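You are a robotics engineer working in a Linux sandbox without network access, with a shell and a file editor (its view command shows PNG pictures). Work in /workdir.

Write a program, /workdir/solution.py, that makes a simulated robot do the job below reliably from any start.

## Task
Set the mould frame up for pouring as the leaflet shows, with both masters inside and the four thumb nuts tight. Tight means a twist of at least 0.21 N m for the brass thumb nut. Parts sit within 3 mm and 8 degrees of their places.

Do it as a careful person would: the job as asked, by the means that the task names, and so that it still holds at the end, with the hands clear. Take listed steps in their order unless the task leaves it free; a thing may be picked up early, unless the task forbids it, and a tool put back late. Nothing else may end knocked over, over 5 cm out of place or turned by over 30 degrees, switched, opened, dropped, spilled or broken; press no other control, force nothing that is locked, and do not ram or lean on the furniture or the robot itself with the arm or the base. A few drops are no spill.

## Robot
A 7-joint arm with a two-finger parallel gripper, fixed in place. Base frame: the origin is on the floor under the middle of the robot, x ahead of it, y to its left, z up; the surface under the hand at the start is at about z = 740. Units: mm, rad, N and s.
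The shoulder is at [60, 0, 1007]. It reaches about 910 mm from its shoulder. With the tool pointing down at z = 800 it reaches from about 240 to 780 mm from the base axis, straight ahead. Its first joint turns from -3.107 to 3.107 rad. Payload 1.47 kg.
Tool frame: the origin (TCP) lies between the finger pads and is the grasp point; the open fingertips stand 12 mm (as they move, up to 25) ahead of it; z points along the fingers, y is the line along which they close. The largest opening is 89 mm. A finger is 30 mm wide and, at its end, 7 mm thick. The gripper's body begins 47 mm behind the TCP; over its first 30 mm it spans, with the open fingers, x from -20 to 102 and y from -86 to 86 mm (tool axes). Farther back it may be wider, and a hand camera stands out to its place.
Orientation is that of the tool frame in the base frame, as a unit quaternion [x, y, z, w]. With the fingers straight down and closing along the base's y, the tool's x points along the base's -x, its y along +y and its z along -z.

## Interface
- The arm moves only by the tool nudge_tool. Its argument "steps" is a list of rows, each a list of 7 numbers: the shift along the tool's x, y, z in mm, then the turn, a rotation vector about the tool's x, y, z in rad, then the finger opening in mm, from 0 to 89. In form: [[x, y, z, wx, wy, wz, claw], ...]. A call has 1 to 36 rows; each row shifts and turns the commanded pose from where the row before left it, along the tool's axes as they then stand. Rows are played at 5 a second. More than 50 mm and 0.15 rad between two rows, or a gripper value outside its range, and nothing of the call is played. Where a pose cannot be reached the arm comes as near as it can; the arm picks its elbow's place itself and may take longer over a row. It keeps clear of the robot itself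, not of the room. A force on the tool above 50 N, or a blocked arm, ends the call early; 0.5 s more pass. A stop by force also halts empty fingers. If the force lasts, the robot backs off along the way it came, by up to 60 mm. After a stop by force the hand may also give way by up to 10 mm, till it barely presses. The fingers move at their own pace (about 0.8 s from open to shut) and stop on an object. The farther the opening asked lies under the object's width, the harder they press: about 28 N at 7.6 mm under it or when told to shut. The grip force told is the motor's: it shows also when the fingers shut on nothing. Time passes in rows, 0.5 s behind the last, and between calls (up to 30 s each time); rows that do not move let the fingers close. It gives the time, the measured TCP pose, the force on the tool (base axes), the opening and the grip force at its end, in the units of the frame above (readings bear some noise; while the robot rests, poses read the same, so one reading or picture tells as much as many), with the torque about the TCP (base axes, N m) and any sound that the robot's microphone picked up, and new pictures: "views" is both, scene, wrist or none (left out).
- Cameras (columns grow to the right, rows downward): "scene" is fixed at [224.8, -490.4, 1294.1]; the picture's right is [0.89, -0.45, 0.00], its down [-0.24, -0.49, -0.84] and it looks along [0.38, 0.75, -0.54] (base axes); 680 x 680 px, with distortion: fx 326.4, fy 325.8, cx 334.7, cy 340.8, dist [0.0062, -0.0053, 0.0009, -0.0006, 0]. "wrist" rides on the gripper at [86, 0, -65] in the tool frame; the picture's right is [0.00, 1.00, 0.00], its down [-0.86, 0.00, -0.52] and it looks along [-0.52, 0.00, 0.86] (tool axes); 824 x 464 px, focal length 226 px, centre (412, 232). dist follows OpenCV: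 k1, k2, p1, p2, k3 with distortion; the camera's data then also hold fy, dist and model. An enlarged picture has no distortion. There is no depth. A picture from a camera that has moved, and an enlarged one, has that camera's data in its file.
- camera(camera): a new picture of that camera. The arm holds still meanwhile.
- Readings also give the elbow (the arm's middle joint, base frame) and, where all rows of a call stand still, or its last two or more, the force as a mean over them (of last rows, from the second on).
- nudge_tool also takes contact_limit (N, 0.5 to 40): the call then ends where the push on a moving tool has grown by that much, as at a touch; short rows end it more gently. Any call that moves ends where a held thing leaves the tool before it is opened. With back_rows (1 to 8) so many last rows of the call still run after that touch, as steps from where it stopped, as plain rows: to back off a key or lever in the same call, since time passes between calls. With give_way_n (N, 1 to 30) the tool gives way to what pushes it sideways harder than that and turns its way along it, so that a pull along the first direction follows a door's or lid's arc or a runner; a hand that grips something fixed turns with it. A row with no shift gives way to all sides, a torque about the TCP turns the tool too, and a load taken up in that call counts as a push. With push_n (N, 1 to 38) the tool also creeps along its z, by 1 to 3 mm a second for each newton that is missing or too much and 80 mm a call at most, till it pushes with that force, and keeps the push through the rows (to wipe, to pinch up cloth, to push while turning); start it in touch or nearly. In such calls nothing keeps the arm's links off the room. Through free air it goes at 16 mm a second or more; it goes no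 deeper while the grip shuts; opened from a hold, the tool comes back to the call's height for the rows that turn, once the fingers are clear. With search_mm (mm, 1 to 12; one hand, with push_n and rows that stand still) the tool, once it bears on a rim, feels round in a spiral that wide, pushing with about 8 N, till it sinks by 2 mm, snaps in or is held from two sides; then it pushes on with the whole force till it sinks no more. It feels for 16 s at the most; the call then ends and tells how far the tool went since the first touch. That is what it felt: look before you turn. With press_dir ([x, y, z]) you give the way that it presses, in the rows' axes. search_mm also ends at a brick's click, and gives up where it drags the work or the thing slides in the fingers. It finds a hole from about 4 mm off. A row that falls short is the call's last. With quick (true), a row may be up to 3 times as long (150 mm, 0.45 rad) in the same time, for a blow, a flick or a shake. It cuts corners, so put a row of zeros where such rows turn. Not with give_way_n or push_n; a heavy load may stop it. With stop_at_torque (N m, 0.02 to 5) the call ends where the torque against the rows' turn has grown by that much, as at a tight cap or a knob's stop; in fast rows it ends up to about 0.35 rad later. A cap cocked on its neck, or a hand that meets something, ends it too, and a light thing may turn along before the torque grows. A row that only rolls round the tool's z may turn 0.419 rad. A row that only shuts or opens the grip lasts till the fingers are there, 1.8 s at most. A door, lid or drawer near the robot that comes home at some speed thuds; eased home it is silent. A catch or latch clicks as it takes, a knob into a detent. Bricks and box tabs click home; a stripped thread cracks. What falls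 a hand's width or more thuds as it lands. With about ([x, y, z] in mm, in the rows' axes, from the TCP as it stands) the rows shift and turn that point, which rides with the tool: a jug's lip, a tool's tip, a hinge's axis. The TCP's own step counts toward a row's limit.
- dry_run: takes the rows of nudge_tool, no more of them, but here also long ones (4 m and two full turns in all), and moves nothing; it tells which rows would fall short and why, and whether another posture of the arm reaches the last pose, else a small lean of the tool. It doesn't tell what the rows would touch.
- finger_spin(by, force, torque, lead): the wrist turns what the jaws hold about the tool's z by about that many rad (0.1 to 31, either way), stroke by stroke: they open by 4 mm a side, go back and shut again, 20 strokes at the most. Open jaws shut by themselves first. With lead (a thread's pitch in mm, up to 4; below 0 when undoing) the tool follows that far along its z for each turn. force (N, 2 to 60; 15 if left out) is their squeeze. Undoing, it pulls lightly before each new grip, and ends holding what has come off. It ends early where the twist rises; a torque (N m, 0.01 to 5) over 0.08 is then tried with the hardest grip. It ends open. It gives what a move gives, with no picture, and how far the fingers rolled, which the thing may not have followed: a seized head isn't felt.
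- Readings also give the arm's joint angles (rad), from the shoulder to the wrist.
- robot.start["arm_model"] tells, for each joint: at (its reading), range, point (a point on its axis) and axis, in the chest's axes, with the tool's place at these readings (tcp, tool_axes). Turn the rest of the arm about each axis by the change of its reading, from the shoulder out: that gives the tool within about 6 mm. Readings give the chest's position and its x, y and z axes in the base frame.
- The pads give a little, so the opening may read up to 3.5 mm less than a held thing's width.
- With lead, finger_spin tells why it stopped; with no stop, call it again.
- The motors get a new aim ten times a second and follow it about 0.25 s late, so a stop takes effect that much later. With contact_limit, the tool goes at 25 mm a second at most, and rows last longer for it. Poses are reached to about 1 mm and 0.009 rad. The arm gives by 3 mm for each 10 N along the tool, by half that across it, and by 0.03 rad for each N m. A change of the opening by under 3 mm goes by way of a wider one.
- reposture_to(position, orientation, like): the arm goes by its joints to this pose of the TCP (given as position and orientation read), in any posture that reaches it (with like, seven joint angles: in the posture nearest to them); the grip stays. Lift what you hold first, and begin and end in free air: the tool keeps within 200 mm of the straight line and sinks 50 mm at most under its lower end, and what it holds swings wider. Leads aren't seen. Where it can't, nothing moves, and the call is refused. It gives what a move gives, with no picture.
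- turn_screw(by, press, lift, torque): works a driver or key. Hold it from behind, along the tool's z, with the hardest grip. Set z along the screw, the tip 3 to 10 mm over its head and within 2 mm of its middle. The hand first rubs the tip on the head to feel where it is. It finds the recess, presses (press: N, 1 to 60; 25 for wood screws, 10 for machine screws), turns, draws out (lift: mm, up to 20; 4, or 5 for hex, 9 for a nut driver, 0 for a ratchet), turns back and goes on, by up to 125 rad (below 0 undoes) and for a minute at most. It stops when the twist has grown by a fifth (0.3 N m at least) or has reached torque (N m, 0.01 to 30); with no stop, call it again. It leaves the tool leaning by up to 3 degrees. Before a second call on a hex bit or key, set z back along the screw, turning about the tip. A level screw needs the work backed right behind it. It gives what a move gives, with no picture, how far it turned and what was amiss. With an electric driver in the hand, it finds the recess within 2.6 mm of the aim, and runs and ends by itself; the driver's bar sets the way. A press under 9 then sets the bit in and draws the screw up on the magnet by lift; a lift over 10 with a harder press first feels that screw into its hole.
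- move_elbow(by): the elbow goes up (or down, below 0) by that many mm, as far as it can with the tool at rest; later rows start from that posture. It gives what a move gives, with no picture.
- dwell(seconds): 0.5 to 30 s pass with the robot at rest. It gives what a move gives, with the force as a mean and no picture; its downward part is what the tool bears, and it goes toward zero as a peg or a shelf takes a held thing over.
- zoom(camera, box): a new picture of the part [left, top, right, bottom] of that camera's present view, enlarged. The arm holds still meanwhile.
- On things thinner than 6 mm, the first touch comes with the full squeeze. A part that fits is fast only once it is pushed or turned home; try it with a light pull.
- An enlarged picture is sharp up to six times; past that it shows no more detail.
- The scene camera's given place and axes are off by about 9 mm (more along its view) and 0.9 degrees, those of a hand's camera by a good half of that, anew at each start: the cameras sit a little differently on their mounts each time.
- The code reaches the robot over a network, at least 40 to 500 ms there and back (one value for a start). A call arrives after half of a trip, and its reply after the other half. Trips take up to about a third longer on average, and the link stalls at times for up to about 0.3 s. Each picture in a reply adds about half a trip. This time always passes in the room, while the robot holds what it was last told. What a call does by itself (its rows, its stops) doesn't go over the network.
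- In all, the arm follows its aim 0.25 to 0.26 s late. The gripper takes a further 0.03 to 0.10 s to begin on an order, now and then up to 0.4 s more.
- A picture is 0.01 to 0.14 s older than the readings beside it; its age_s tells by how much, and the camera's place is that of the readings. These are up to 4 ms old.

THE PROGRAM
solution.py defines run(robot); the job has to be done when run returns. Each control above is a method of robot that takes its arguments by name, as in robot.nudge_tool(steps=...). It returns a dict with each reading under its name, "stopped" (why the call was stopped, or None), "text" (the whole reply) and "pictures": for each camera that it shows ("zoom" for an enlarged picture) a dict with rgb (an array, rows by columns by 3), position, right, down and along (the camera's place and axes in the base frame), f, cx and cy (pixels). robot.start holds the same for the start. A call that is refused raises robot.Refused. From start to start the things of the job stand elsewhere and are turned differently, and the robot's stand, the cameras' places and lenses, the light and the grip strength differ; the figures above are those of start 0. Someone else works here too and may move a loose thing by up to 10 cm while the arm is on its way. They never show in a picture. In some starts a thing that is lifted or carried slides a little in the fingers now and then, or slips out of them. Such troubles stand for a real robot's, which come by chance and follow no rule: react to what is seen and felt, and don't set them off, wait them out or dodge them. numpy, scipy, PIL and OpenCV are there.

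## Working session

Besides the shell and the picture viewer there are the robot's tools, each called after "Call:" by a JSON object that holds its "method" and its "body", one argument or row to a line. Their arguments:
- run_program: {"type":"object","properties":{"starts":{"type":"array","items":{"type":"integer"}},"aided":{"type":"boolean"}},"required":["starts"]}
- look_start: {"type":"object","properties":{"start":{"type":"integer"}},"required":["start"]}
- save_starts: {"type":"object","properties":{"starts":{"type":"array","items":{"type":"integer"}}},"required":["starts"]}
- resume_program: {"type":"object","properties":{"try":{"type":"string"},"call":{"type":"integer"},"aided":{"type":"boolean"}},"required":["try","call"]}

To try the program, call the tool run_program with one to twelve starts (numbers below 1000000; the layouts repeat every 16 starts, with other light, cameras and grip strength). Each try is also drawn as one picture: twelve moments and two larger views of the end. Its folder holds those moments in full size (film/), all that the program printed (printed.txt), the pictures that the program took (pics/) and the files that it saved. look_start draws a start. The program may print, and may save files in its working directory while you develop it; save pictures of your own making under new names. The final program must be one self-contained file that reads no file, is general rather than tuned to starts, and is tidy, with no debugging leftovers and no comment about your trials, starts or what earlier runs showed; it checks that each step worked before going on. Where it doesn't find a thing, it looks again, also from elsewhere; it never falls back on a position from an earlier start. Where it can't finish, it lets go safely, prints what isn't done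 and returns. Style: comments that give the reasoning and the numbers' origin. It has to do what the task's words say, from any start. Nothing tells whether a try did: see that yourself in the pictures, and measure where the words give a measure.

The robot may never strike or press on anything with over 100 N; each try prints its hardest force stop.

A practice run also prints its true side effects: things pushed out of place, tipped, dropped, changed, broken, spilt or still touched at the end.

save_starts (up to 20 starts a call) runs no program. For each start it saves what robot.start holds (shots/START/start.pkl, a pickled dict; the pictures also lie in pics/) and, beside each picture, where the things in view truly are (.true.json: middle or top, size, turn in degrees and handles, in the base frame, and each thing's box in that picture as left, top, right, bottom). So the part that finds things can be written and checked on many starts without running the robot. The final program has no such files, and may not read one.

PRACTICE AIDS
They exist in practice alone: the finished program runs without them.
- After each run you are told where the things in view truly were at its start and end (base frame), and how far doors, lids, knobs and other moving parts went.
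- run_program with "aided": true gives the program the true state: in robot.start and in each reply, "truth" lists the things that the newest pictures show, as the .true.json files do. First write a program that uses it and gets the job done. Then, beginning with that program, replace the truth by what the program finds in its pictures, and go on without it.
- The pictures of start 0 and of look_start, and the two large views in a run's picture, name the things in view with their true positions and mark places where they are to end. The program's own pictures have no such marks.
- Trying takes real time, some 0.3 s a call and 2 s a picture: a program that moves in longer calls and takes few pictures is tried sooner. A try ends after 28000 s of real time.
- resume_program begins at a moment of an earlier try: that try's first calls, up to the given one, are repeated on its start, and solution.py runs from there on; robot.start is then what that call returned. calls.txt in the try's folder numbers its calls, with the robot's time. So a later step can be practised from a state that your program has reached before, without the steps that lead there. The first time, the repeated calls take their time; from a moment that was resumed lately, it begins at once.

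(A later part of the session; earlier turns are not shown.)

```bash
cd /workdir; cat dev/src/g_plan.py dev/src/h_bench.py dev/src/i_work.py
```

```text
# ---------------------------------------------------------------------------------------------------------------------
# Planning grips and ways that keep clear of everything
# ---------------------------------------------------------------------------------------------------------------------

CRUISE = TABLE + ROD_TOP + 24  # nothing but the leaflet is higher than a nut on the tip of a rod


class Hand:
    """The room that the hand takes up at some opening, with the thing it holds if any."""

    def __init__(self, opening, load=None):
        boxes = gripper_boxes(opening)
        if load:
            boxes.append((Pose(load.middle, load.pose.R), load.kind.solid.size / 2))
        self.axes = np.concatenate([frame.R for frame, _ in boxes], 1)
        self.middles = np.concatenate([frame.p @ frame.R for frame, _ in boxes])
        self.halves = np.concatenate([half for _, half in boxes])
        self.corners = np.concatenate([frame(box(*half)) for frame, half in boxes])

    def distances(self, points):
        beyond = (abs(points @ self.axes - self.middles) - self.halves).reshape(len(points), len(self.halves) // 3, 3)
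        return (norm(np.maximum(beyond, 0)) + np.minimum(beyond.max(2), 0)).min(1)

    def raised(self, tool, height=CRUISE):
        """The tool lifted till all of the hand is above this height."""
        return tool.shifted(Z * max(0, height - tool(self.corners)[:, 2].min()))


class Obstacles:
    """The things to keep clear of, as points on their surfaces."""

    def __init__(self, things, leaflet):
        self.things, self.leaflet = things, leaflet
        self.points = [thing.pose(thing.kind.skin) for thing in things]
        self.middles = np.array([thing.middle for thing in things])
        self.radii = np.array([norm(thing.kind.solid.size) / 2 for thing in things])

    def gaps(self, hand, tool, most=25.0):
        """How near the hand or the forearm comes to the table, to the room's wall and to each thing close by."""
        corners, back, wrist = tool(hand.corners), tool.inv(), wrist_point(tool)
        gaps = [corners[:, 2].min() - TABLE, ROOM_WALL - self.leaflet.inv()(corners)[:, 0].max()]
        low, high = corners.min(0) - most, corners.max(0) + most
        for i in np.nonzero(hand.distances(back(self.middles)) < self.radii + most)[0]:
            points = self.points[i][((self.points[i] > low) & (self.points[i] < high)).all(1)]
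            gaps.append(hand.distances(back(points)).min(initial=most))
        if wrist[2] < TABLE + 250:  # only a slanting hand brings the forearm, 110 mm thick, down among things
            points, along = np.concatenate(self.points) - wrist, unit(SHOULDER - wrist)
            gaps.append(norm(points - np.clip(points @ along, 0, 250)[:, None] * along).min() - 55)
        return np.minimum(gaps, most)

    def best_of(self, choices, hand):
        """Of (tool pose, cost) pairs, the pose that the hand can best come down to; None if there is none.

        Nothing here overhangs, so the way down is clear if the pose and the last stretch before it are.
        """
        best, least = None, np.inf
        for tool, cost in sorted(choices, key=lambda choice: choice[1]):
            roll = abs(roll_and_swing(tool)[0])
            cost += 0.01 * roll + max(0, roll - 2.5)
            if cost < least and tool.R[2, 2] < -0.55 and in_reach(tool) and in_reach(hand.raised(tool)):
                gaps = self.gaps(hand, tool)
                cost += (1 / np.maximum(gaps[1:], 0.1) - 1 / 25).sum()
                if cost < least and gaps.min() > 0.8 and all(
                        self.gaps(hand, tool.shifted(Z * up)).min() > 0.8 for up in (10, 25, 45)):
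                    best, least = tool, cost
        return best

    def route(self, hand, start, goal):
        """A way between two raised poses: straight, or else higher or nearer to the robot, round the leaflet."""
        wanted = min(12, self.gaps(hand, start).min() - 1, self.gaps(hand, goal).min() - 1)
        ways = []
        for back, up in ((0, 0), (0, 50), (70, 30), (140, 30), (70, 120), (160, 120), (70, 200)):
            shift = Z * up - self.leaflet.R[:, 0] * back
            stops = [start, *[pose.shifted(shift) for pose in (start, goal) if up and in_reach(pose.shifted(shift))], goal]
            legs = list(zip(stops, stops[1:]))
            fine = [pose for a, b in legs for pose in way_between(a, b, 15)]
            gap = min(self.gaps(hand, pose).min() for pose in fine)
            ways.append((gap, [pose for a, b in legs for pose in way_between(a, b)]))
            if gap > wanted:
                break
        gap, way = max(ways, key=lambda pair: pair[0])
        if gap < min(wanted, 3):
            raise Trouble("there is no clear way for the hand")
        return way


def turns_of(kind):
    return np.arange(0, 2 * np.pi - 0.01, kind.period or 10 * DEG)


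def grips_on(thing):
    """The tool poses that hold the thing, each with a cost: a straight grip is best.

    A slanting one reaches farther, or picks up what has fallen over. It takes the thing with the middle of the pads
    or, where that would bring them too low, with a corner of them.
    """
    kind, tip = thing.kind, tip_reach(thing.kind.width)
    ways = [(0, (0, 0, tip), kind.tips, 0)] + [(0, (x, 0, tip), kind.tips, 0.3) for x in (-6, 6)]
    for tilt in np.array([-45, -25, -12, 12, 22, 30, 38, 46, 54]) * DEG:
        ways += [(tilt, (x, 0, tip - depth), kind.waist, 1 + 2 * abs(tilt) + cost)
                 for x, depth, cost in ((0, 12, 0), (-10, 4.5, 0.3), (10, 4.5, 0.3), (-12, 3.5, 0.6), (12, 3.5, 0.6))]
    grips = []
    for (tilt, pad_point, height, cost), yaw in itertools.product(ways, turns_of(kind) + kind.across):
        R = tool_axes(yaw, tilt)
        grips.append((thing.pose @ Pose(Z * height - R @ pad_point, R), cost))
    return grips


# ---------------------------------------------------------------------------------------------------------------------
# Getting to know the bench
# ---------------------------------------------------------------------------------------------------------------------

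LOOSE_KINDS = (KEY, TOADSTOOL, POST, FUNNEL, NUT, BLOCK, ACORN)  # those with the most telling colours first


class Bench:
    """What stands where on the table, kept up to date by looking; and moving about above it."""

    def __init__(self, arm):
        self.arm, self.eye = arm, Eye(arm)
        self.base = self.leaflet = None
        self.loose = []  # parts not yet fitted, and their stands
        self.fitted = []  # parts in the mould
        self.load = None  # the part in the fingers, its pose being in the tool frame

    def things(self, but=None):
        return [thing for thing in (self.base, self.leaflet, *self.loose, *self.fitted) if thing is not but]

    def obstacles(self, but=None):
        return Obstacles(self.things(but), self.leaflet.pose)

    def hiders(self, view, near, but=None):
        """The solids, with their poses, that might stand between the camera and this point."""
        things = self.things(but)
        if self.load and self.load is not but:
            things.append(Thing(self.load.kind, view.hand @ self.load.pose))
        return [(thing.kind.solid, thing.pose) for thing in things
                if norm((thing.middle - near)[:2]) < thing.kind.radius + 130]

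    def travel(self, goal):
        """Goes up to where the hand is above everything, and on to this pose, which has to be as high."""
        hand = Hand(self.arm.width, self.load)
        start = hand.raised(self.arm.tool)
        if start.p[2] > self.arm.tool.p[2] + 3:
            self.arm.move(start, 25)
        self.arm.lift_elbow()
        if self.arm.play(self.obstacles().route(hand, self.arm.tool, goal)):
            raise Trouble("the arm was stopped on its way: " + self.arm.reply["stopped"])

    def find_base(self):
        """Looks out over the table from close to the robot till the base is seen; returns that view."""
        arm = self.arm
        arm.unwind()
        side, ahead = np.sign(roll_and_swing(arm.tool)[0]), bearing(arm.tool.p)
        for out, swing in ((320, 0), (400, 0), (340, 0.5), (340, -0.5), (340, 1.0), (340, -1.0)):
            way = level(ahead + swing)
            arm.move(Pose(SHOULDER + way * out + Z * 70, tool_axes(ahead + swing + side * 2.8)))
            view = self.eye.look()
            fit = spot_base(view, np.r_[(SHOULDER + way * (out + 100))[:2], TABLE], 400, 12)
            if fit.quality > 0.55 and fit.seen > 0.6:
                self.base = Thing(BASE, upright(np.r_[fit.pose.p[:2], TABLE]))
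                return view
        raise Trouble("the mould frame is nowhere to be seen")

    def study_base(self, first_view):
        """Calibrates the camera on the base from all sides, and finds the leaflet behind it.

        The hand stays right over the base meanwhile, where the job itself needs free room.
        """
        arm, eye = self.arm, self.eye
        side, fits, wides = np.sign(roll_and_swing(arm.tool)[0]), [], [first_view]
        for roll, tilt, distance, aside in ((2.7, 0, 300, 0), (2.7, 0, 200, 60), (1.57, -0.3, 210, 0), (1.0, 0.3, 190, -50),
                                            (0, 0.45, 220, 0), (-1.57, 0.5, 200, 0), (-1.2, 0, 200, -50),
                                            (-2.7, 0, 200, -60), (-2.7, -0.15, 290, 0)):
            floor = self.base.pose.p + Z * FLOOR_TOP
            goal = eye.aimed(floor, bearing(floor) + side * roll, tilt, distance, 0.08)
            arm.move(Hand(arm.width).raised(goal.shifted(goal.R[:, 1] * aside * side), CRUISE + 10))
            arm.lift_elbow()
            if abs(roll) > 2:
                wides.append(eye.look())
            fit = spot_base(eye.look(floor + box(77, 77, 0)), self.base.pose.p, 25, 3 if fits else 12)
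            if fit.quality < 0.65 or fits and norm((fit.pose.p - floor)[:2]) > 12:
                fit = spot_base(eye.look(), self.base.pose.p, 130, 12)
                if fit.quality > 0.55 and norm((fit.pose.p - floor)[:2]) > 12:  # someone has moved it
                    self.base.pose, fits = upright(np.r_[fit.pose.p[:2], TABLE]), []
                continue
            fits.append(fit)
            self.base.pose, scatter = calibrate(eye, fits)
        leaflet = spot_leaflet(wides) if len(fits) > 5 and scatter < 2 else None
        if leaflet:
            self.leaflet = Thing(LEAFLET, leaflet)
            eye.gains = eye.gains * 200 / paper_colour(wides, leaflet)
        return bool(leaflet)

    def look_from(self, depth, side, yaw):
        """A wide view from high over this spot of the table (in the leaflet's frame), as far as the arm reaches."""
        out = self.leaflet.pose((depth, side, 0)) - SHOULDER
        p = np.r_[SHOULDER[:2] + unit(out[:2]) * np.clip(norm(out[:2]), 280, 630), TABLE + 225]
        roll = np.clip(wrap(self.leaflet.pose.yaw + yaw - bearing(p)), -2.7, 2.7)
        goal, hand, obstacles = Pose(p, tool_axes(bearing(p) + roll)), Hand(self.arm.width, self.load), self.obstacles()
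        for _ in range(8):
            if obstacles.gaps(hand, goal).min() < 20:
                goal = goal.shifted(-20 * self.leaflet.pose.R[:, 0])
        self.travel(goal)
        return self.eye.look()

    def look_down_on(self, point, height, half):
        """An enlarged view of a square round the point, from this high straight above it."""
        hand = Hand(self.arm.width, self.load)
        roll = roll_and_swing(self.arm.tool)[0]
        choices = [(self.eye.aimed(point, bearing(point) + yaw, tilt, height, 0.543 - tilt), 0.05 * abs(yaw - roll))
                   for yaw in np.arange(-2.5, 2.6, 0.25) for tilt in (0.25,)]
        goal = self.obstacles().best_of(choices, hand)
        if goal is None:
            raise Trouble("the camera can't be brought over a spot")
        self.travel(hand.raised(goal))
        return self.eye.look(point + box(half, half, 0))

    def lacking(self):
        """The kinds of which fewer are known than the job has."""
        known = [thing.kind for thing in self.loose + self.fitted + [self.load] * bool(self.load)]
        return [kind for kind in (*LOOSE_KINDS, PLATE, SHORT_WALL, LONG_WALL)
                if kind is not BLOCK and known.count(kind) < kind.count]

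    def survey(self):
        """Finds all that is not in the mould yet; what is missed is looked for again from other sides."""
        self.travel(Hand(self.arm.width).raised(self.arm.tool))
        self.arm.grip(WIDE_OPEN)
        views = []
        for stations in ([(-100, 330, -2.7), (-140, 170, -2.9), (-140, 0, -2.7), (-140, -170, 2.9), (-100, -340, 2.7)],
                         [(30, -400, -1.6), (-230, -300, 0), (-220, 0, 0), (-230, 300, 0), (30, 380, 1.6)]):
            if roll_and_swing(self.arm.tool)[0] * stations[0][1] < 0:
                stations.reverse()
            views += [self.look_from(*station) for station in stations]
            self.take_stock(views)
            if not self.lacking():
                break

    def find_rack(self, near):
        """The rack and its walls, from a look that is repeated till it is from right above them."""
        for _ in range(3):
            found = spot_rack(self.look_down_on(near + Z * 40, 220, 95), near)
            if not found or norm(found[0].pose.p - near) < 20:
                break
            near = found[0].pose.p
        return found

    def take_stock(self, views):
        self.loose, leaflet = [], self.leaflet.pose
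        for kind in (PLATE, RACK, *LOOSE_KINDS):
            wanted = kind.count - sum(thing.kind is kind for thing in self.fitted)
            for spot, _ in likely_spots(kind, views, leaflet)[:14] if wanted else []:
                near = nearest_views(views, spot + Z * kind.height / 2, leaflet)
                if not wanted or not near or any(thing.covers(spot) for thing in self.things()):
                    continue
                hiders = self.hiders(near[0], spot)
                if kind is RACK:
                    found = self.find_rack(spot)
                else:
                    fit = spot_plate(near, spot, hiders) if kind is PLATE else fit_standing(kind, near, spot, 2.5, hiders)
                    found = [Thing(kind, fit.pose)] if fit.quality > kind.good else []
                self.loose += found
                wanted -= bool(found)


# ---------------------------------------------------------------------------------------------------------------------
# Picking up and fitting
# ---------------------------------------------------------------------------------------------------------------------

class Seat:
    """A part's place in the mould frame, and how far the part sinks from the first possible touch till it is home."""

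    def __init__(self, kind, spot, height, depth, yaw=0.0):
        self.kind, self.pose, self.depth = kind, upright((*spot, height), yaw), depth


# The leaflet's steps 2 to 9.
STEPS = [[Seat(KEY, hole, SEAT, 8) for hole in KEY_HOLES],
         [Seat(ACORN, (24, 0), SEAT, 8), Seat(TOADSTOOL, (-22, 0), SEAT, 8)],
         [Seat(POST, rod, SEAT, ROD_TOP - SEAT) for rod in RODS],
         [Seat(SHORT_WALL, (x, 0), SEAT, 60, np.pi / 2) for x in (-65, 65)],
         [Seat(LONG_WALL, (0, y), SEAT, 60) for y in (-50, 50)],
         [Seat(PLATE, (0, 0), PLATE_SEAT, ROD_TOP - PLATE_SEAT)],
         [Seat(NUT, rod, PLATE_TOP, ROD_TOP - PLATE_TOP) for rod in RODS],
         [Seat(FUNNEL, (0, 0), PLATE_TOP - 19, 19)]]


def squared(hold, kind):
    """A part's pose in the tool frame once the flat pads have centred it and pressed it square."""
    axis = unit(hold.R[:, 2] * (1, 0, 1))
    pose = hold.turned(np.cross(hold.R[:, 2], axis), hold(Z * kind.waist))
    if kind.period:
        pose = pose @ Pose(R=turn(Z * wrap(heading(pose.R[1]), np.pi / 2)))
    return Pose(pose.p * (1, 0, 1), pose.R)


class Fitter:
    def __init__(self, robot):
        self.robot, self.arm = robot, Arm(robot)
        self.bench = Bench(self.arm)
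        self.eye = self.bench.eye

    def close_look(self, thing, spread):
        view = self.eye.look(thing.surroundings)
        return Fit(thing.kind, [view], thing.pose, spread, thing.pose.R, hiders=self.bench.hiders(view, thing.middle, thing))

    def pick(self, thing):
        arm, bench, kind = self.arm, self.bench, thing.kind
        for spare in (14, 7):
            hand = Hand(kind.width + spare)
            tool = bench.obstacles(thing).best_of(grips_on(thing), hand)
            if tool:
                break
        else:
            raise Trouble("can't get at it")
        grip = thing.pose.inv() @ tool
        arm.claw = kind.width + spare
        bench.travel(hand.raised(tool))
        fit = self.close_look(thing, (2, 2, 0, 0, 0, 0.04 * bool(kind.period)))
        print(kind.name, 'seen', (fit.pose.p - thing.pose.p).round(1), round(fit.quality, 2), round(fit.seen, 2), 'tilt', round(180 - grip.lean / DEG), end=' ')
        if fit.quality < kind.good:
            raise Trouble("not there")
        thing.pose = fit.pose
        tool = thing.pose @ grip
        arm.move(hand.raised(tool, thing.pose(kind.solid.corners)[:, 2].max() + 6), 25)
        if arm.move(tool, 5, contact_limit=4):
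            raise Trouble("touch")
        arm.settle(tool, 0.5, 0.6, 0.01, 3)
        arm.grip(kind.width - 9)
        print('width', arm.width, arm.force)
        bench.loose.remove(thing)
        thing.pose = squared(arm.tool.inv() @ thing.pose, kind)
        bench.load = thing
        arm.move(arm.tool.shifted(20 * Z), 7)

    def check_load(self):
        load, arm = self.bench.load, self.arm
        held = Thing(load.kind, arm.tool @ load.pose)
        view = self.eye.look(held.surroundings)
        pivot, roll = view.hand(load.pose(Z * load.kind.waist)), 0.003 * bool(load.kind.period)
        firm, slid = [Fit(load.kind, [view], view.hand @ load.pose, spread, view.hand.R, pivot)
                      for spread in ((0.5, 0.3, 0.2, 0.003, 0.005, roll), (3, 0.3, 3, 0.003, 0.05, roll))]
        fit = firm if firm.quality > slid.quality - 0.15 else slid
        new = view.hand.inv() @ fit.pose
        print('   hold', (new.p - load.pose.p).round(2), (turn_vector(new.R @ load.pose.R.T) * 1e3).round(), round(firm.quality, 2), round(slid.quality, 2), end='')
        load.pose = new

    def check_base(self, view=None):
        bench = self.bench
        plate = [thing for thing in bench.fitted if thing.kind is PLATE]
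        kind, thing = (PLATE, plate[0]) if plate else (FLOOR, bench.base)
        view = view or self.eye.look(Thing(kind, thing.pose).surroundings)
        fit = Fit(kind, [view], thing.pose, (2, 2, 0, 0, 0, 0.02), hiders=bench.hiders(view, thing.middle, thing))
        print('   base', (fit.pose.p - thing.pose.p).round(2), round(wrap(fit.pose.yaw - thing.pose.yaw) * 1e3), round(fit.quality, 2), round(fit.seen, 2), end='')
        if fit.quality > 0.5 and fit.seen > 0.2:
            shift = fit.pose @ thing.pose.inv()
            for thing in (bench.base, *bench.fitted):
                thing.pose = shift @ thing.pose

    def place(self, seat):
        arm, bench, load = self.arm, self.bench, self.bench.load
        kind = load.kind
        spots = [bench.base.pose @ seat.pose @ upright((0, 0, 0), yaw) for yaw in turns_of(kind)]
        tool = bench.obstacles().best_of([(spot @ load.pose.inv(), 0) for spot in spots], Hand(kind.width + 6))
        if tool is None:
            raise Trouble("no room")
        spot = bench.base.pose.inv() @ tool @ load.pose
        bench.travel(Hand(arm.width, load).raised(tool))
        self.check_load()
        self.check_base()
        goal = bench.base.pose @ spot @ load.pose.inv()
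        if not self.insert(goal, seat.depth):
            raise Trouble('not in')
        arm.grip(kind.width + 6)
        load.pose = goal @ load.pose
        bench.load = None
        view = bench.look_down_on(bench.base.pose(Z * 50), 190, 85)
        self.check_base(view)
        load.pose = bench.base.pose @ spot
        bench.fitted.append(load)
        fit = Fit(kind, [view], load.pose, (0.6, 0.6, 3, 0, 0, 0.02 * bool(kind.period)), hiders=bench.hiders(view, load.middle, load))
        print('   sits', (fit.pose.p - load.pose.p).round(2), round(fit.quality, 2), round(fit.seen, 2))

    def insert(self, goal, depth):
        arm, foot = self.arm, self.bench.load.pose.p

        def off():
            return arm.tool(foot) - goal(foot)

        arm.move(goal.shifted(Z * (depth + 10)), 20)
        arm.move(goal.shifted(Z * (depth + 3)), 3, contact_limit=4)
        arm.settle(goal.shifted(Z * (depth + 3)), 0.45, 1, 0.007, 4, point=foot)
        arm.move(arm.tool.shifted(-7 * Z), 1.2, contact_limit=3)
        print('\n   touch', off().round(1), end='')
        for k in range(40):
            if off()[2] < depth - 2:
                break
            shift = (level(2.4 * k) * 0.33 * np.sqrt(k) - off()) * (1, 1, 0)
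            arm.play([arm.tool.shifted(shift * s) for s in (0.35, 0.7, 1)], push_n=2.5)
            print(' ', off().round(1), arm.force.round(), end='')
        else:
            return False
        for k in range(5):
            arm.move(arm.tool.shifted(-Z * (off()[2] - 0.5)), 4 if off()[2] > 12 else 1.5, contact_limit=8)
            print('\n   down', off().round(1), arm.force.round(), bool(arm.reply['stopped']), end='')
            if off()[2] < 1.6:
                return True
        return False
```

```bash
cd /workdir; cat dev/rec.py dev/t_state.py dev/t_job.py dev/t_nut.py dev/logio.py dev/o_ov.py dev/mont.py; ls runs dev; cat runs/012_start4/out.txt | head -120
```

```text
# ---- development recorder (not part of the final program) ----
import pickle as _pk, traceback as _tb
class _Rec:
    def __init__(s, robot):
        s._r = robot; s.start = robot.start; s.Refused = robot.Refused
        s._f = open('log.pkl', 'wb'); s._n = 0
        if 'scene' not in (s.start.get('pictures') or {}):
            s.start = dict(robot.dwell(seconds=0.5)); s.start['pictures'] = robot.camera(camera='wrist')['pictures']; s._n = 2
        s._put('start', {}, s.start)
    def _put(s, name, kw, r):
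        q = dict(r)
        q['pictures'] = {k: {**{a: b for a, b in v.items() if a != 'rgb'}, 'jpg': cv2.imencode('.jpg', v['rgb'][:, :, ::-1], [cv2.IMWRITE_JPEG_QUALITY, 96, cv2.IMWRITE_JPEG_SAMPLING_FACTOR, cv2.IMWRITE_JPEG_SAMPLING_FACTOR_444])[1]} for k, v in (r.get('pictures') or {}).items()}
        _pk.dump((name, kw, q), s._f); s._f.flush()
    def __getattr__(s, name):
        def call(**kw):
            r = getattr(s._r, name)(**kw); s._n += 1; s._put(name, kw, r); return r
        return call
_run = run
def run(robot):
    import sys
    np.set_printoptions(suppress=True, linewidth=200)
    out = sys.stdout; sys.stdout = open('out.txt', 'w', buffering=1)
    try: _run(_Rec(robot))
    except Exception: _tb.print_exc(file=sys.stdout); print(_tb.format_exc()[-400:], file=out)
    finally: sys.stdout = out
def dump(b, name='cal.pkl'):
    import pickle; e=b.eye
    pickle.dump((e.mount.p,e.mount.R,b.base.pose.p,b.base.pose.yaw,b.leaflet.pose.p,b.leaflet.pose.yaw,e.gains,[(t.kind.name,t.pose.p,t.pose.R) for t in b.loose],[(t.kind.name,t.pose.p,t.pose.R) for t in b.fitted],e.offset),open(name,'wb'))
def restore(b, name):
    import pickle; c=pickle.load(open('/workdir/runs/'+name,'rb')); K={k.name:k for k in globals().values() if isinstance(k,Kind)}
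    b.eye.mount=Pose(c[0],c[1]); b.base=Thing(BASE,upright(c[2],c[3])); b.leaflet=Thing(LEAFLET,upright(c[4],c[5])); b.eye.gains=c[6]
    b.loose,b.fitted=[[Thing(K[n],Pose(p,R)) for n,p,R in l] for l in c[7:9]]
    if len(c)>9: b.eye.offsets=[c[9]]*30
def brief(arm):
    r=arm.reply
    return ' | '.join(l for l in r['text'].split('\n') if not l.startswith(('chest','elbow','joint','orient','grasp_f')))
def dump(b, name='cal.pkl'):
    import pickle; e=b.eye
    pickle.dump((e.mount.p,e.mount.R,b.base.pose.p,b.base.pose.yaw,b.leaflet.pose.p,b.leaflet.pose.yaw,e.gains,[(t.kind.name,t.pose.p,t.pose.R) for t in b.loose],[(t.kind.name,t.pose.p,t.pose.R) for t in b.fitted]),open(name,'wb'))
def run(robot):
    w = Fitter(robot); b = w.bench
    print(b.study_base(b.find_base()))
    b.survey(); dump(b)
    print([k.name for k in b.lacking()], len(b.loose))
    for step in STEPS[:6]:
        for seat in step:
            t = min([t for t in b.loose if t.kind is seat.kind], key=lambda t: norm(t.pose.p - SHOULDER))
            w.pick(t); w.place(seat); dump(b, f'state{robot._n}.pkl')
def run(robot):
    w = Fitter(robot); b = w.bench; arm = w.arm; restore(b,'012_start4/state463.pkl'); arm.claw=41.4
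    nut = Thing(NUT, b.base.pose @ STEPS[6][0].pose)
    view = w.eye.look(nut.surroundings)
    f = Fit(NUT,[view],nut.pose,(0.5,0.5,3,0,0,0)); print(f.pose.p-nut.pose.p,f.quality)
    arm.move(Pose(f.pose.p+Z*(3.5+24.8),arm.tool.R),3,contact_limit=4); print(brief(arm))
    arm.grip(15); y0=arm.tool.yaw
    for i in range(45):
        arm.play([arm.tool@Pose(R=turn(Z*0.02)), arm.tool@Pose(R=turn(Z*0.02))]); r=arm.reply
        print(round(wrap(y0-arm.tool.yaw),3), r['torque'][2], r['force'], r['grip_width'], r['grasp_force'], [l for l in r['text'].split('\n') if 'sound' in l or 'hear' in l])
    arm.grip(42); w.check_base()
import pickle,cv2,glob,numpy as np
from scipy.spatial.transform import Rotation as Rot
np.set_printoptions(precision=2,suppress=True,linewidth=200)
def rundir(n):
    n=str(n).split("_")
    return sorted(glob.glob(f"/workdir/runs/{int(n[0]):03d}_"+(f"start{n[1]}" if len(n)>1 else "*")))[0]
def load(n,decode=True):
    f=open(rundir(n)+'/log.pkl','rb');L=[]
    while True:
        try: e=pickle.load(f)
        except (EOFError,pickle.UnpicklingError): break
        if decode:
            for v in e[2].get('pictures',{}).values(): dec(v)
        L.append(e)
    return L
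def dec(v):
    if 'rgb' not in v: v['rgb']=cv2.imdecode(v['jpg'],1)[:,:,::-1].copy()
    return v
def views(run,S,decode=True):
    """rebuild Views from a log with module S; returns eye, list of (kind, View, index), log"""
    L=load(run,decode)
    class Rb: start=L[0][2]
    dec(L[0][2]['pictures']['wrist'])
    arm=S.Arm(Rb);eye=S.Eye(arm);V=[]
    for i,(n,kw,r) in enumerate(L[1:],1):
        if 'position' in r: arm.note(r)
        for k,p in r.get('pictures',{}).items():
            if k=='wrist' or kw.get('camera')=='wrist':
                if 'rgb' not in p: p['rgb']=L[0][2]['pictures']['wrist']['rgb']
                v=eye.view(p);v.kind=k;v.call=i;v.truth=r.get('truth');v.jpg=p['jpg'];V.append(v)
    return eye,V,L
def full(v):
    v.rgb=cv2.imdecode(v.jpg,1)[:,:,::-1].copy();return v
def bgr(v): return v.rgb[:,:,::-1].copy()
def calib(run,eye,S):
    import os
    f=rundir(run)+'/cal.pkl'
    c=pickle.load(open(f,'rb')) if os.path.exists(f) else pickle.load(open('/workdir/dev/cal8.pkl','rb'))[int(run.split('_')[1])]
    eye.mount=S.Pose(c[0],c[1]);eye.gains=c[6]
    return S.upright(c[2],c[3]),S.upright(c[4],c[5])
from logio import *
from mont import mont
import sol as S
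from sol import *
def overlay(v,fit,n=400,pad=1.25):
    t=fit.traces[0];px=v.project(fit.pose(t.points));al=v.project(fit.pose(fit.kind.solid.corners)) if hasattr(fit,'kind') else px
    al=np.clip(al,0,v.size)
    c=(al.min(0)+al.max(0))/2;s=n/pad/np.ptp(al,axis=0).max()
    A=np.array([[s,0,n/2-s*c[0]],[0,s,n/2-s*c[1]]]);im=cv2.warpAffine(np.clip(v.rgb*v.eye.gains,0,255).astype(np.uint8)[:,:,::-1].copy(),A,(n,n),flags=cv2.INTER_CUBIC)
    m=t.misses(fit.pose)
    for q,w,e in zip(px,t.weight,m): cv2.circle(im,tuple(np.round((q-c)*s+n/2).astype(int)),1,(0,255,0) if w>0.3 and abs(e)<2 else (0,255,255) if w>0.3 else (0,0,255),-1)
    cv2.putText(im,f'{v.call} q{fit.quality:.2f} s{fit.seen:.2f}',(3,14),0,0.5,(0,255,255),1)
    return im
import sys,cv2,numpy as np
def mont(files,out,cols=2,scale=1.0):
    ims=[cv2.imread(f) if isinstance(f,str) else f for f in files]
    h=max(i.shape[0] for i in ims);w=max(i.shape[1] for i in ims)
    rows=(len(ims)+cols-1)//cols
    M=np.zeros((rows*h,cols*w,3),np.uint8)
    for k,i in enumerate(ims):
        i=i.copy()
        if isinstance(files[k],str): cv2.putText(i,files[k].split('/')[-1],(5,18),0,0.6,(0,255,255),1)
        M[k//cols*h:k//cols*h+i.shape[0],k%cols*w:k%cols*w+i.shape[1]]=i
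    if scale!=1: M=cv2.resize(M,None,fx=scale,fy=scale,interpolation=cv2.INTER_AREA)
    cv2.imwrite(out,M)
if __name__=='__main__':
    mont(sys.argv[4:],sys.argv[1],int(sys.argv[2]),float(sys.argv[3]))
dev:
ba.py
build.sh
cal8.pkl
geo1.py
lib0.py
logio.py
mont.py
o_cal.py
o_col.py
o_err.py
o_flat.py
o_leaf.py
o_ov.py
o_prof.py
o_sur.py
o_top.py
rec.py
sol.py
src
t_data.py
t_job.py
t_nut.py
t_prof.py
t_start.py
t_state.py
t_sur.py

runs:
002_start0
003_start0
004_start0
005_start0
005_start2
006_start0
007_start0
008_start1
008_start12
008_start14
008_start15
008_start4
008_start7
009_start1
010_start0
010_start5
011_start4
012_start4
013_start4
014_start4
015_start4
True
rack 0.6 [-39.  20.   0.] 84.0
rack 0.67 [0. 0. 0.] 84.0
[] 22
blue key seen [0.3 0.1 0. ] 0.98 1.0 tilt 0 width 13.9 [ 0.25 -0.09 -0.1 ]
   hold [-0.54  0.21 -0.1 ] [-0.  0. -0.] 0.93 0.99   base [ 0.11 -0.17  0.  ] -1 0.9 1.0
   touch [-0.4 -0.1  7. ]  [-0.3 -0.   4.3] [-1. -0.  0.]
   down [-0.2  0.6  0.3] [-3. -0.  0.] False   base [0.28 0.19 0.  ] 0 0.88 1.0   sits [-0.01  0.29  1.29] 0.81 0.84
blue key seen [0.6 0.3 0. ] 0.97 1.0 tilt 0 width 13.6 [ 0.14  0.1  -0.14]
   hold [-0.87  0.17 -0.18] [-0.  1. -0.] 0.96 1.0   base [-0.51 -0.05  0.  ] 1 0.92 0.7
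   touch [ 0.2 -0.1  7.1]  [ 0.  -0.1  7. ] [ 0. -1.  4.]  [-0.5 -0.1  4.2] [-1. -3.  1.]
   down [-0.4 -0.1  0.5] [-0. -5.  0.] False   base [ 0.56 -0.33  0.  ] 0 0.91 0.95   sits [-0.07  0.54 -0.4 ] 0.96 0.89
blue key seen [0.1 0.2 0. ] 1.0 1.0 tilt 0 width 13.4 [ 0.08 -0.24  0.02]
   hold [-0.51  0.17 -0.1 ] [-0.  0. -0.] 0.95 1.0   base [-0.25  0.59  0.  ] 0 0.98 0.87
   touch [-0.5 -0.1  3. ]
   down [-0.4 -0.1  0.8] [ 0.  1. -1.] False   base [ 0.15 -0.18  0.  ] 0 0.89 0.89   sits [-0.04  0.17 -0.41] 1.0 0.5
blue key seen [-0.   0.7  0. ] 0.98 1.0 tilt 0 width 13.6 [ 0.11 -0.05 -0.06]
   hold [-1.02  0.1  -0.2 ] [0. 0. 0.] 0.97 0.97   base [-0.53 -0.11  0.  ] 3 0.91 0.63
   touch [0.  0.3 3.4]
   down [-0.1  0.   0.3] [-1.  0.  0.] False   base [0.33 0.2  0.  ] -3 0.89 0.84   sits [ 0.35 -0.4   0.18] 0.96 0.88
acorn master seen [ 0.1 -0.6  0. ] 0.92 1.0 tilt 0 width 24.2 [ 0.06 -0.14  0.  ]
   hold [-0.3   0.17 -0.03] [-1. -1.  0.] 0.69 0.7   base [0.04 0.08 0.  ] 2 0.99 0.74
   touch [-0.4  0.2  3.2]
   down [-0.5  0.2  1.4] [-1. -0. -1.] False   base [-0.13 -0.23  0.  ] -2 0.94 0.76   sits [ 0.24  0.18 -0.93] 0.94 1.0
toadstool master seen [0.7 0.3 0. ] 0.66 1.0 tilt 0 width 32.6 [-0.12  0.   -0.2 ]
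   hold [-0.66  0.17 -0.18] [-0. -1.  0.] 0.51 0.63   base [0.12 0.05 0.  ] 0 0.99 0.68
   touch [-0.  -0.3  7.1]  [-0.1 -0.3  6.9] [-1.  1.  3.]  [-0.3  0.3  3.7] [ 1. -2.  0.]
   down [-0.4  0.2  0. ] [-0. -1.  0.] False   base [0.26 0.04 0.  ] -1 0.9 0.73   sits [ 0.32  0.42 -0.69] 0.74 1.0
corner post seen [ 0.8 -0.5  0. ] 0.57 1.0 tilt 0 width 22.3 [0.39 0.32 1.11]
   hold [-1.45  0.19 -0.08] [-1. -4.  0.] 1.0 1.0   base [-0.5  -0.18  0.  ] -1 0.83 0.52
   touch [-0.1  0.4 77.8]
   down [-0.5  0.2  0.8] [-2. -2.  1.] False   base [0.39 0.21 0.  ] 3 0.97 0.67   sits [-0.19  0.73 -1.37] 0.82 0.66
corner post seen [ 0.4 -0.7  0. ] 0.58 1.0 tilt 0 width 21.9 [ 0.16 -0.2  -0.1 ]
   hold [-0.72  0.16  0.04] [ 0. -3. -0.] 0.97 0.97   base [-0.42 -0.37  0.  ] 1 0.92 0.36
   touch [ 0.   0.2 76.8]
   down [-0.3 -0.1  0.5] [-0. -0. -0.] False   base [0.56 0.04 0.  ] -2 0.99 0.67   sits [-0.44  1.17 -1.66] 0.93 0.67
corner post seen [-0.3  0.3  0. ] 0.58 1.0 tilt 0 width 21.9 [-0.05 -0.19 -0.05]
   hold [-0.87  0.22  0.04] [-1. -4.  0.] 0.96 0.95   base [-0.06  0.41  0.  ] 3 0.94 0.57
   touch [-0.2 -0.3 78.3]
   down [-0.7 -0.2 -0.1] [-4. -0.  1.] False   base [-0.15 -0.17  0.  ] -2 0.98 0.67   sits [-0.46 -0.5  -1.66] 0.84 0.67
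corner post seen [-0.4 -0.6  0. ] 0.39 1.0 tilt 0 width 22.1 [ 0.21  0.01 -0.08]
   hold [-0.61  0.07  0.05] [ 0. -3. -0.] 0.91 0.92   base [-0.27  0.13  0.  ] 2 1.0 0.34
   touch [-0.3 -0.3 75.9]
   down [0.3 0.  0. ] [ 0. -0. -0.] False   base [ 0.07 -0.34  0.  ] -2 0.99 0.67   sits [ 0.46 -0.81 -0.99] 0.88 0.73
short wall seen [-1.1  1.3  0. ] 0.76 0.6 tilt 0 width 4.6 [-0.07  0.11  0.02]
   hold [-0.48  0.18 -0.17] [-2. -3.  1.] 0.92 0.96   base [-0.02 -0.29  0.  ] 0 0.99 0.49
   touch [ 0.3  0.6 55.9]
   down [0.5 0.6 0.6] [ 1.  1. -1.] False   base [0.15 0.44 0.  ] 0 0.96 0.65   sits [ 0.26 -0.16  1.14] 0.96 0.49
short wall seen [-0.9  1.   0. ] 0.89 0.6 tilt 0 width 4.4 [ 0.21 -0.07  0.11]
   hold [-0.35  0.14 -0.15] [ 0. -1. -1.] 0.98 0.99   base [-0.27  0.1   0.  ] 2 0.96 0.49
   touch [ 0.4  0.4 56. ]
   down [0.4 0.5 0.4] [0. 0. 1.] False   base [ 0.34 -0.09  0.  ] -4 0.99 0.66   sits [0.31 0.45 0.87] 0.92 0.48
long wall seen [-0.8  0.4  0. ] 0.88 0.7 tilt 0 width 4.7 [ 0.51 -0.1   0.81]
   hold [-0.33 -0.03 -0.12] [2. 0. 1.] 0.89 0.92   base [-0.13 -0.22  0.  ] 2 0.99 0.38
   touch [ 0.5  0.5 55.4]
   down [-0.   0.2  1.1] [ 1.  0. -0.] False   base [0.09 0.19 0.  ] -1 0.99 0.67   sits [ 0.47  0.32 -0.88] 0.51 0.49
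long wall seen [-0.8  0.6  0. ] 0.83 0.7 tilt 0 width 4.9 [0.05 0.22 0.04]
   hold [ 0.51  0.07 -0.12] [0. 2. 2.] 0.86 0.88   base [ 0.14 -0.19  0.  ] 1 0.9 0.38
   touch [-0.8 -0.6 59.1]  [ 0.4  0.2 56. ] [0. 0. 0.]
   down [ 0.5 -0.2  0.3] [ 1. -0. -1.] False   base [-0.54  0.16  0.  ] 0 0.97 0.48   sits [ 0.79 -0.53  1.13] 1.0 0.44
top plate seen [1.1 0.5 0. ] 0.83 0.97 tilt 0 width 24.3 [-0.16  0.12  0.4 ]
   hold [-0.24  0.08 -0.05] [ 0. -1.  2.] 0.7 0.68   base [0.37 0.04 0.  ] 1 1.0 0.11
   touch [-0.8 -0.6 17. ]
   down [-0.2 -0.4  0.7] [-1.  1. -2.] False   base [ 0.84 -0.01  0.  ] 3 0.94 0.48   sits [-0.71 -0.41  0.44] 0.9 0.93
```

View /workdir/start0/pics/000_scene.png

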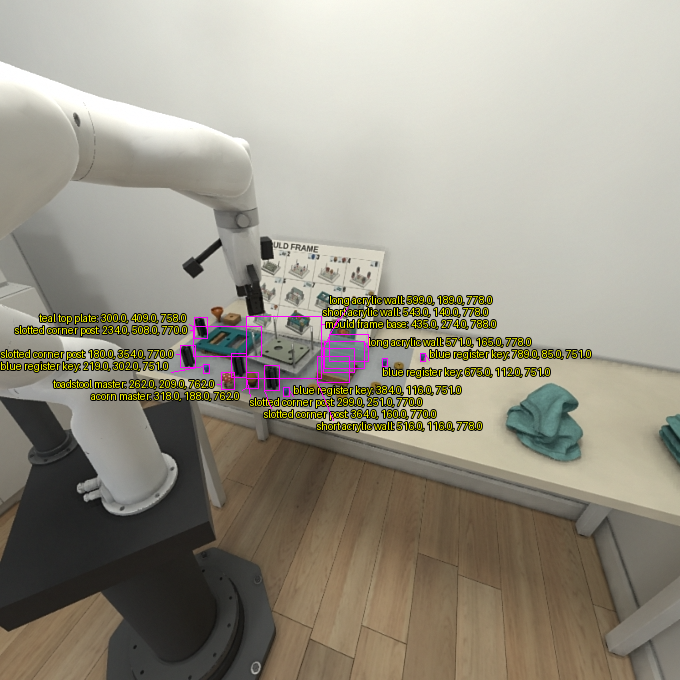

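```bash
cd /workdir; cat runs/013_start4/out.txt | cut -c1-900 | head -30; echo ------; cat runs/014_start4/out.txt | cut -c1-700 | head -40; tail -12 runs/014_start4/calls.txt | cut -c1-200; ls runs/014_start4; df -h . | tail -1
```

```text
Traceback (most recent call last):
  File "solution.py", line 1372, in run
    try: _run(_Rec(robot))
         ~~~~^^^^^^^^^^^^^
  File "solution.py", line 1328, in run
    w = Fitter(robot); b = w.bench; arm = w.arm; restore(b,'012_start4/state463.pkl')
  File "solution.py", line 1205, in __init__
    self.bench = Bench(self.arm)
                 ~~~~~^^^^^^^^^^
  File "solution.py", line 1025, in __init__
    self.arm, self.eye = arm, Eye(arm)
                              ~~~^^^^^
  File "solution.py", line 519, in __init__
    self.wide = self.view(arm.robot.start["pictures"]["wrist"])
                          ~~~~~~~~~~~~~~~~~~~~~~~~~~~^^^^^^^^^
KeyError: 'wrist'
------
thumb nut seen [0.3 0.7 0. ] 0.59 1.0 tilt 0 width 27.7 [-0.26  0.13  0.21]
   hold [-0.95  0.1  -0.08] [-0.  2. -0.] 0.66 0.68   base [-0.97 -0.67  0.  ] 5 0.92 0.79[-0.   0.4 16.5] [-0.83874293  0.09906033 28.12361127]
[-0.2  0.6 10.5] t: 585.1 | position: [406.1, 20.4, 863.7] | force: [-0.5, 0.5, -0.3] | torque: [0.0, 0.02, -0.01] | grip_width: 27.7 | stopped in row 7: the force on the tool changed by as much as was asked; the commanded pose now lies on the row's line, as far along as the tool got
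[ 0.1  0.3 10.3] [-1.   3.8  2.6]
[ 0.1  0.3 10.3] [-0.4  3.6  2.1]
[ 0.1  0.3 10.4] [-2.   2.5  2.7]
[ 0.1  0.2 10.4] [-1.3  3.4  1.7]
[ 0.   0.1 10.5] [0.  4.4 1.1]
[ 0.1 -0.  10.7] [-0.4  4.   2.2]
[ 0.   1.3 10.1] t: 612.8 | position: [404.7, 20.7, 863.3] | force: [0.0, 0.4, -0.5] | mean force: [0.04, 0.07, -0.11] | torque: [-0.02, 0.03, 0.02] | grip_width: 41.4 | fingers rolled: 6.301 | strokes: 3
[0.8 0.6 8. ] t: 674.4 | position: [405.2, 20.1, 861.1] | force: [-0.5, 0.0, -0.1] | mean force: [-0.02, 0.37, 0.05] | torque: [0.01, -0.01, 0.02] | grip_width: 41.2 | fingers rolled: 16.057 | strokes: 6
[0.4 0.6 6.3] t: 735.5 | position: [404.9, 20.0, 859.5] | force: [0.7, 1.0, -0.7] | mean force: [-0.04, 0.02, 0.01] | torque: [-0.01, 0.0, 0.0] | grip_width: 41.2 | fingers rolled: 15.708 | strokes: 6
[-1.4  0.7  6.4] t: 778.0 | position: [405.0, 20.2, 859.6] | force: [-0.6, -0.1, 0.2] | mean force: [0.18, -0.04, -0.08] | torque: [-0.01, 0.0, 0.0] | grip_width: 41.4 | fingers rolled: 3.63 | strokes: 5 | stopped: the twist at the wrist rose to the torque asked for
[-1.1  0.8  6.5] t: 790.7 | position: [405.3, 20.3, 859.7] | force: [-0.9, -0.2, 0.8] | mean force: [0.18, -0.05, 0.03] | torque: [-0.04, 0.01, -0.04] | grip_width: 41.4 | fingers rolled: 0.017 | strokes: 2 | stopped: the twist at the wrist rose to the torque asked for
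{'stopped': None, 't': 791.8, 'position': [405.3, 20.3, 859.8], 'orientation': [1.0, 0.025, 0.001, -0.005], 'force': [0.3, 0.1, 0.0], 'mean force': [0.15, -0.24, -0.16], 'torque': [0.01, -0.04, -0.02], 'grip_width': 41.4, 'grasp_force': 0.1, 'joint angles': [-0.316, -0.264, 0.375, 2.635, 0.155, 0.757, -0.115], 'elbow': [38.3, 27.8, 1302.9], 'chest position': [-0.2, -0.2, 1007.0], 'chest axes': [[1.0, 0.0, 0.0], [0.0, 1.0, 0.0], [0.0, 0.0, 1.0]]}
493 674.4 s finger_spin
494 675.5 s dwell
495 675.6 s zoom
496 735.5 s finger_spin
497 736.6 s dwell
498 736.7 s zoom
499 778.0 s finger_spin
500 779.1 s dwell
501 779.2 s zoom
502 790.7 s finger_spin
503 791.8 s dwell
504 791.9 s zoom
calls.txt
film
film.png
log.pkl
out.txt
pics
printed.txt
solution.py
/dev/vda        252G  1.9G   80G   3% /
```

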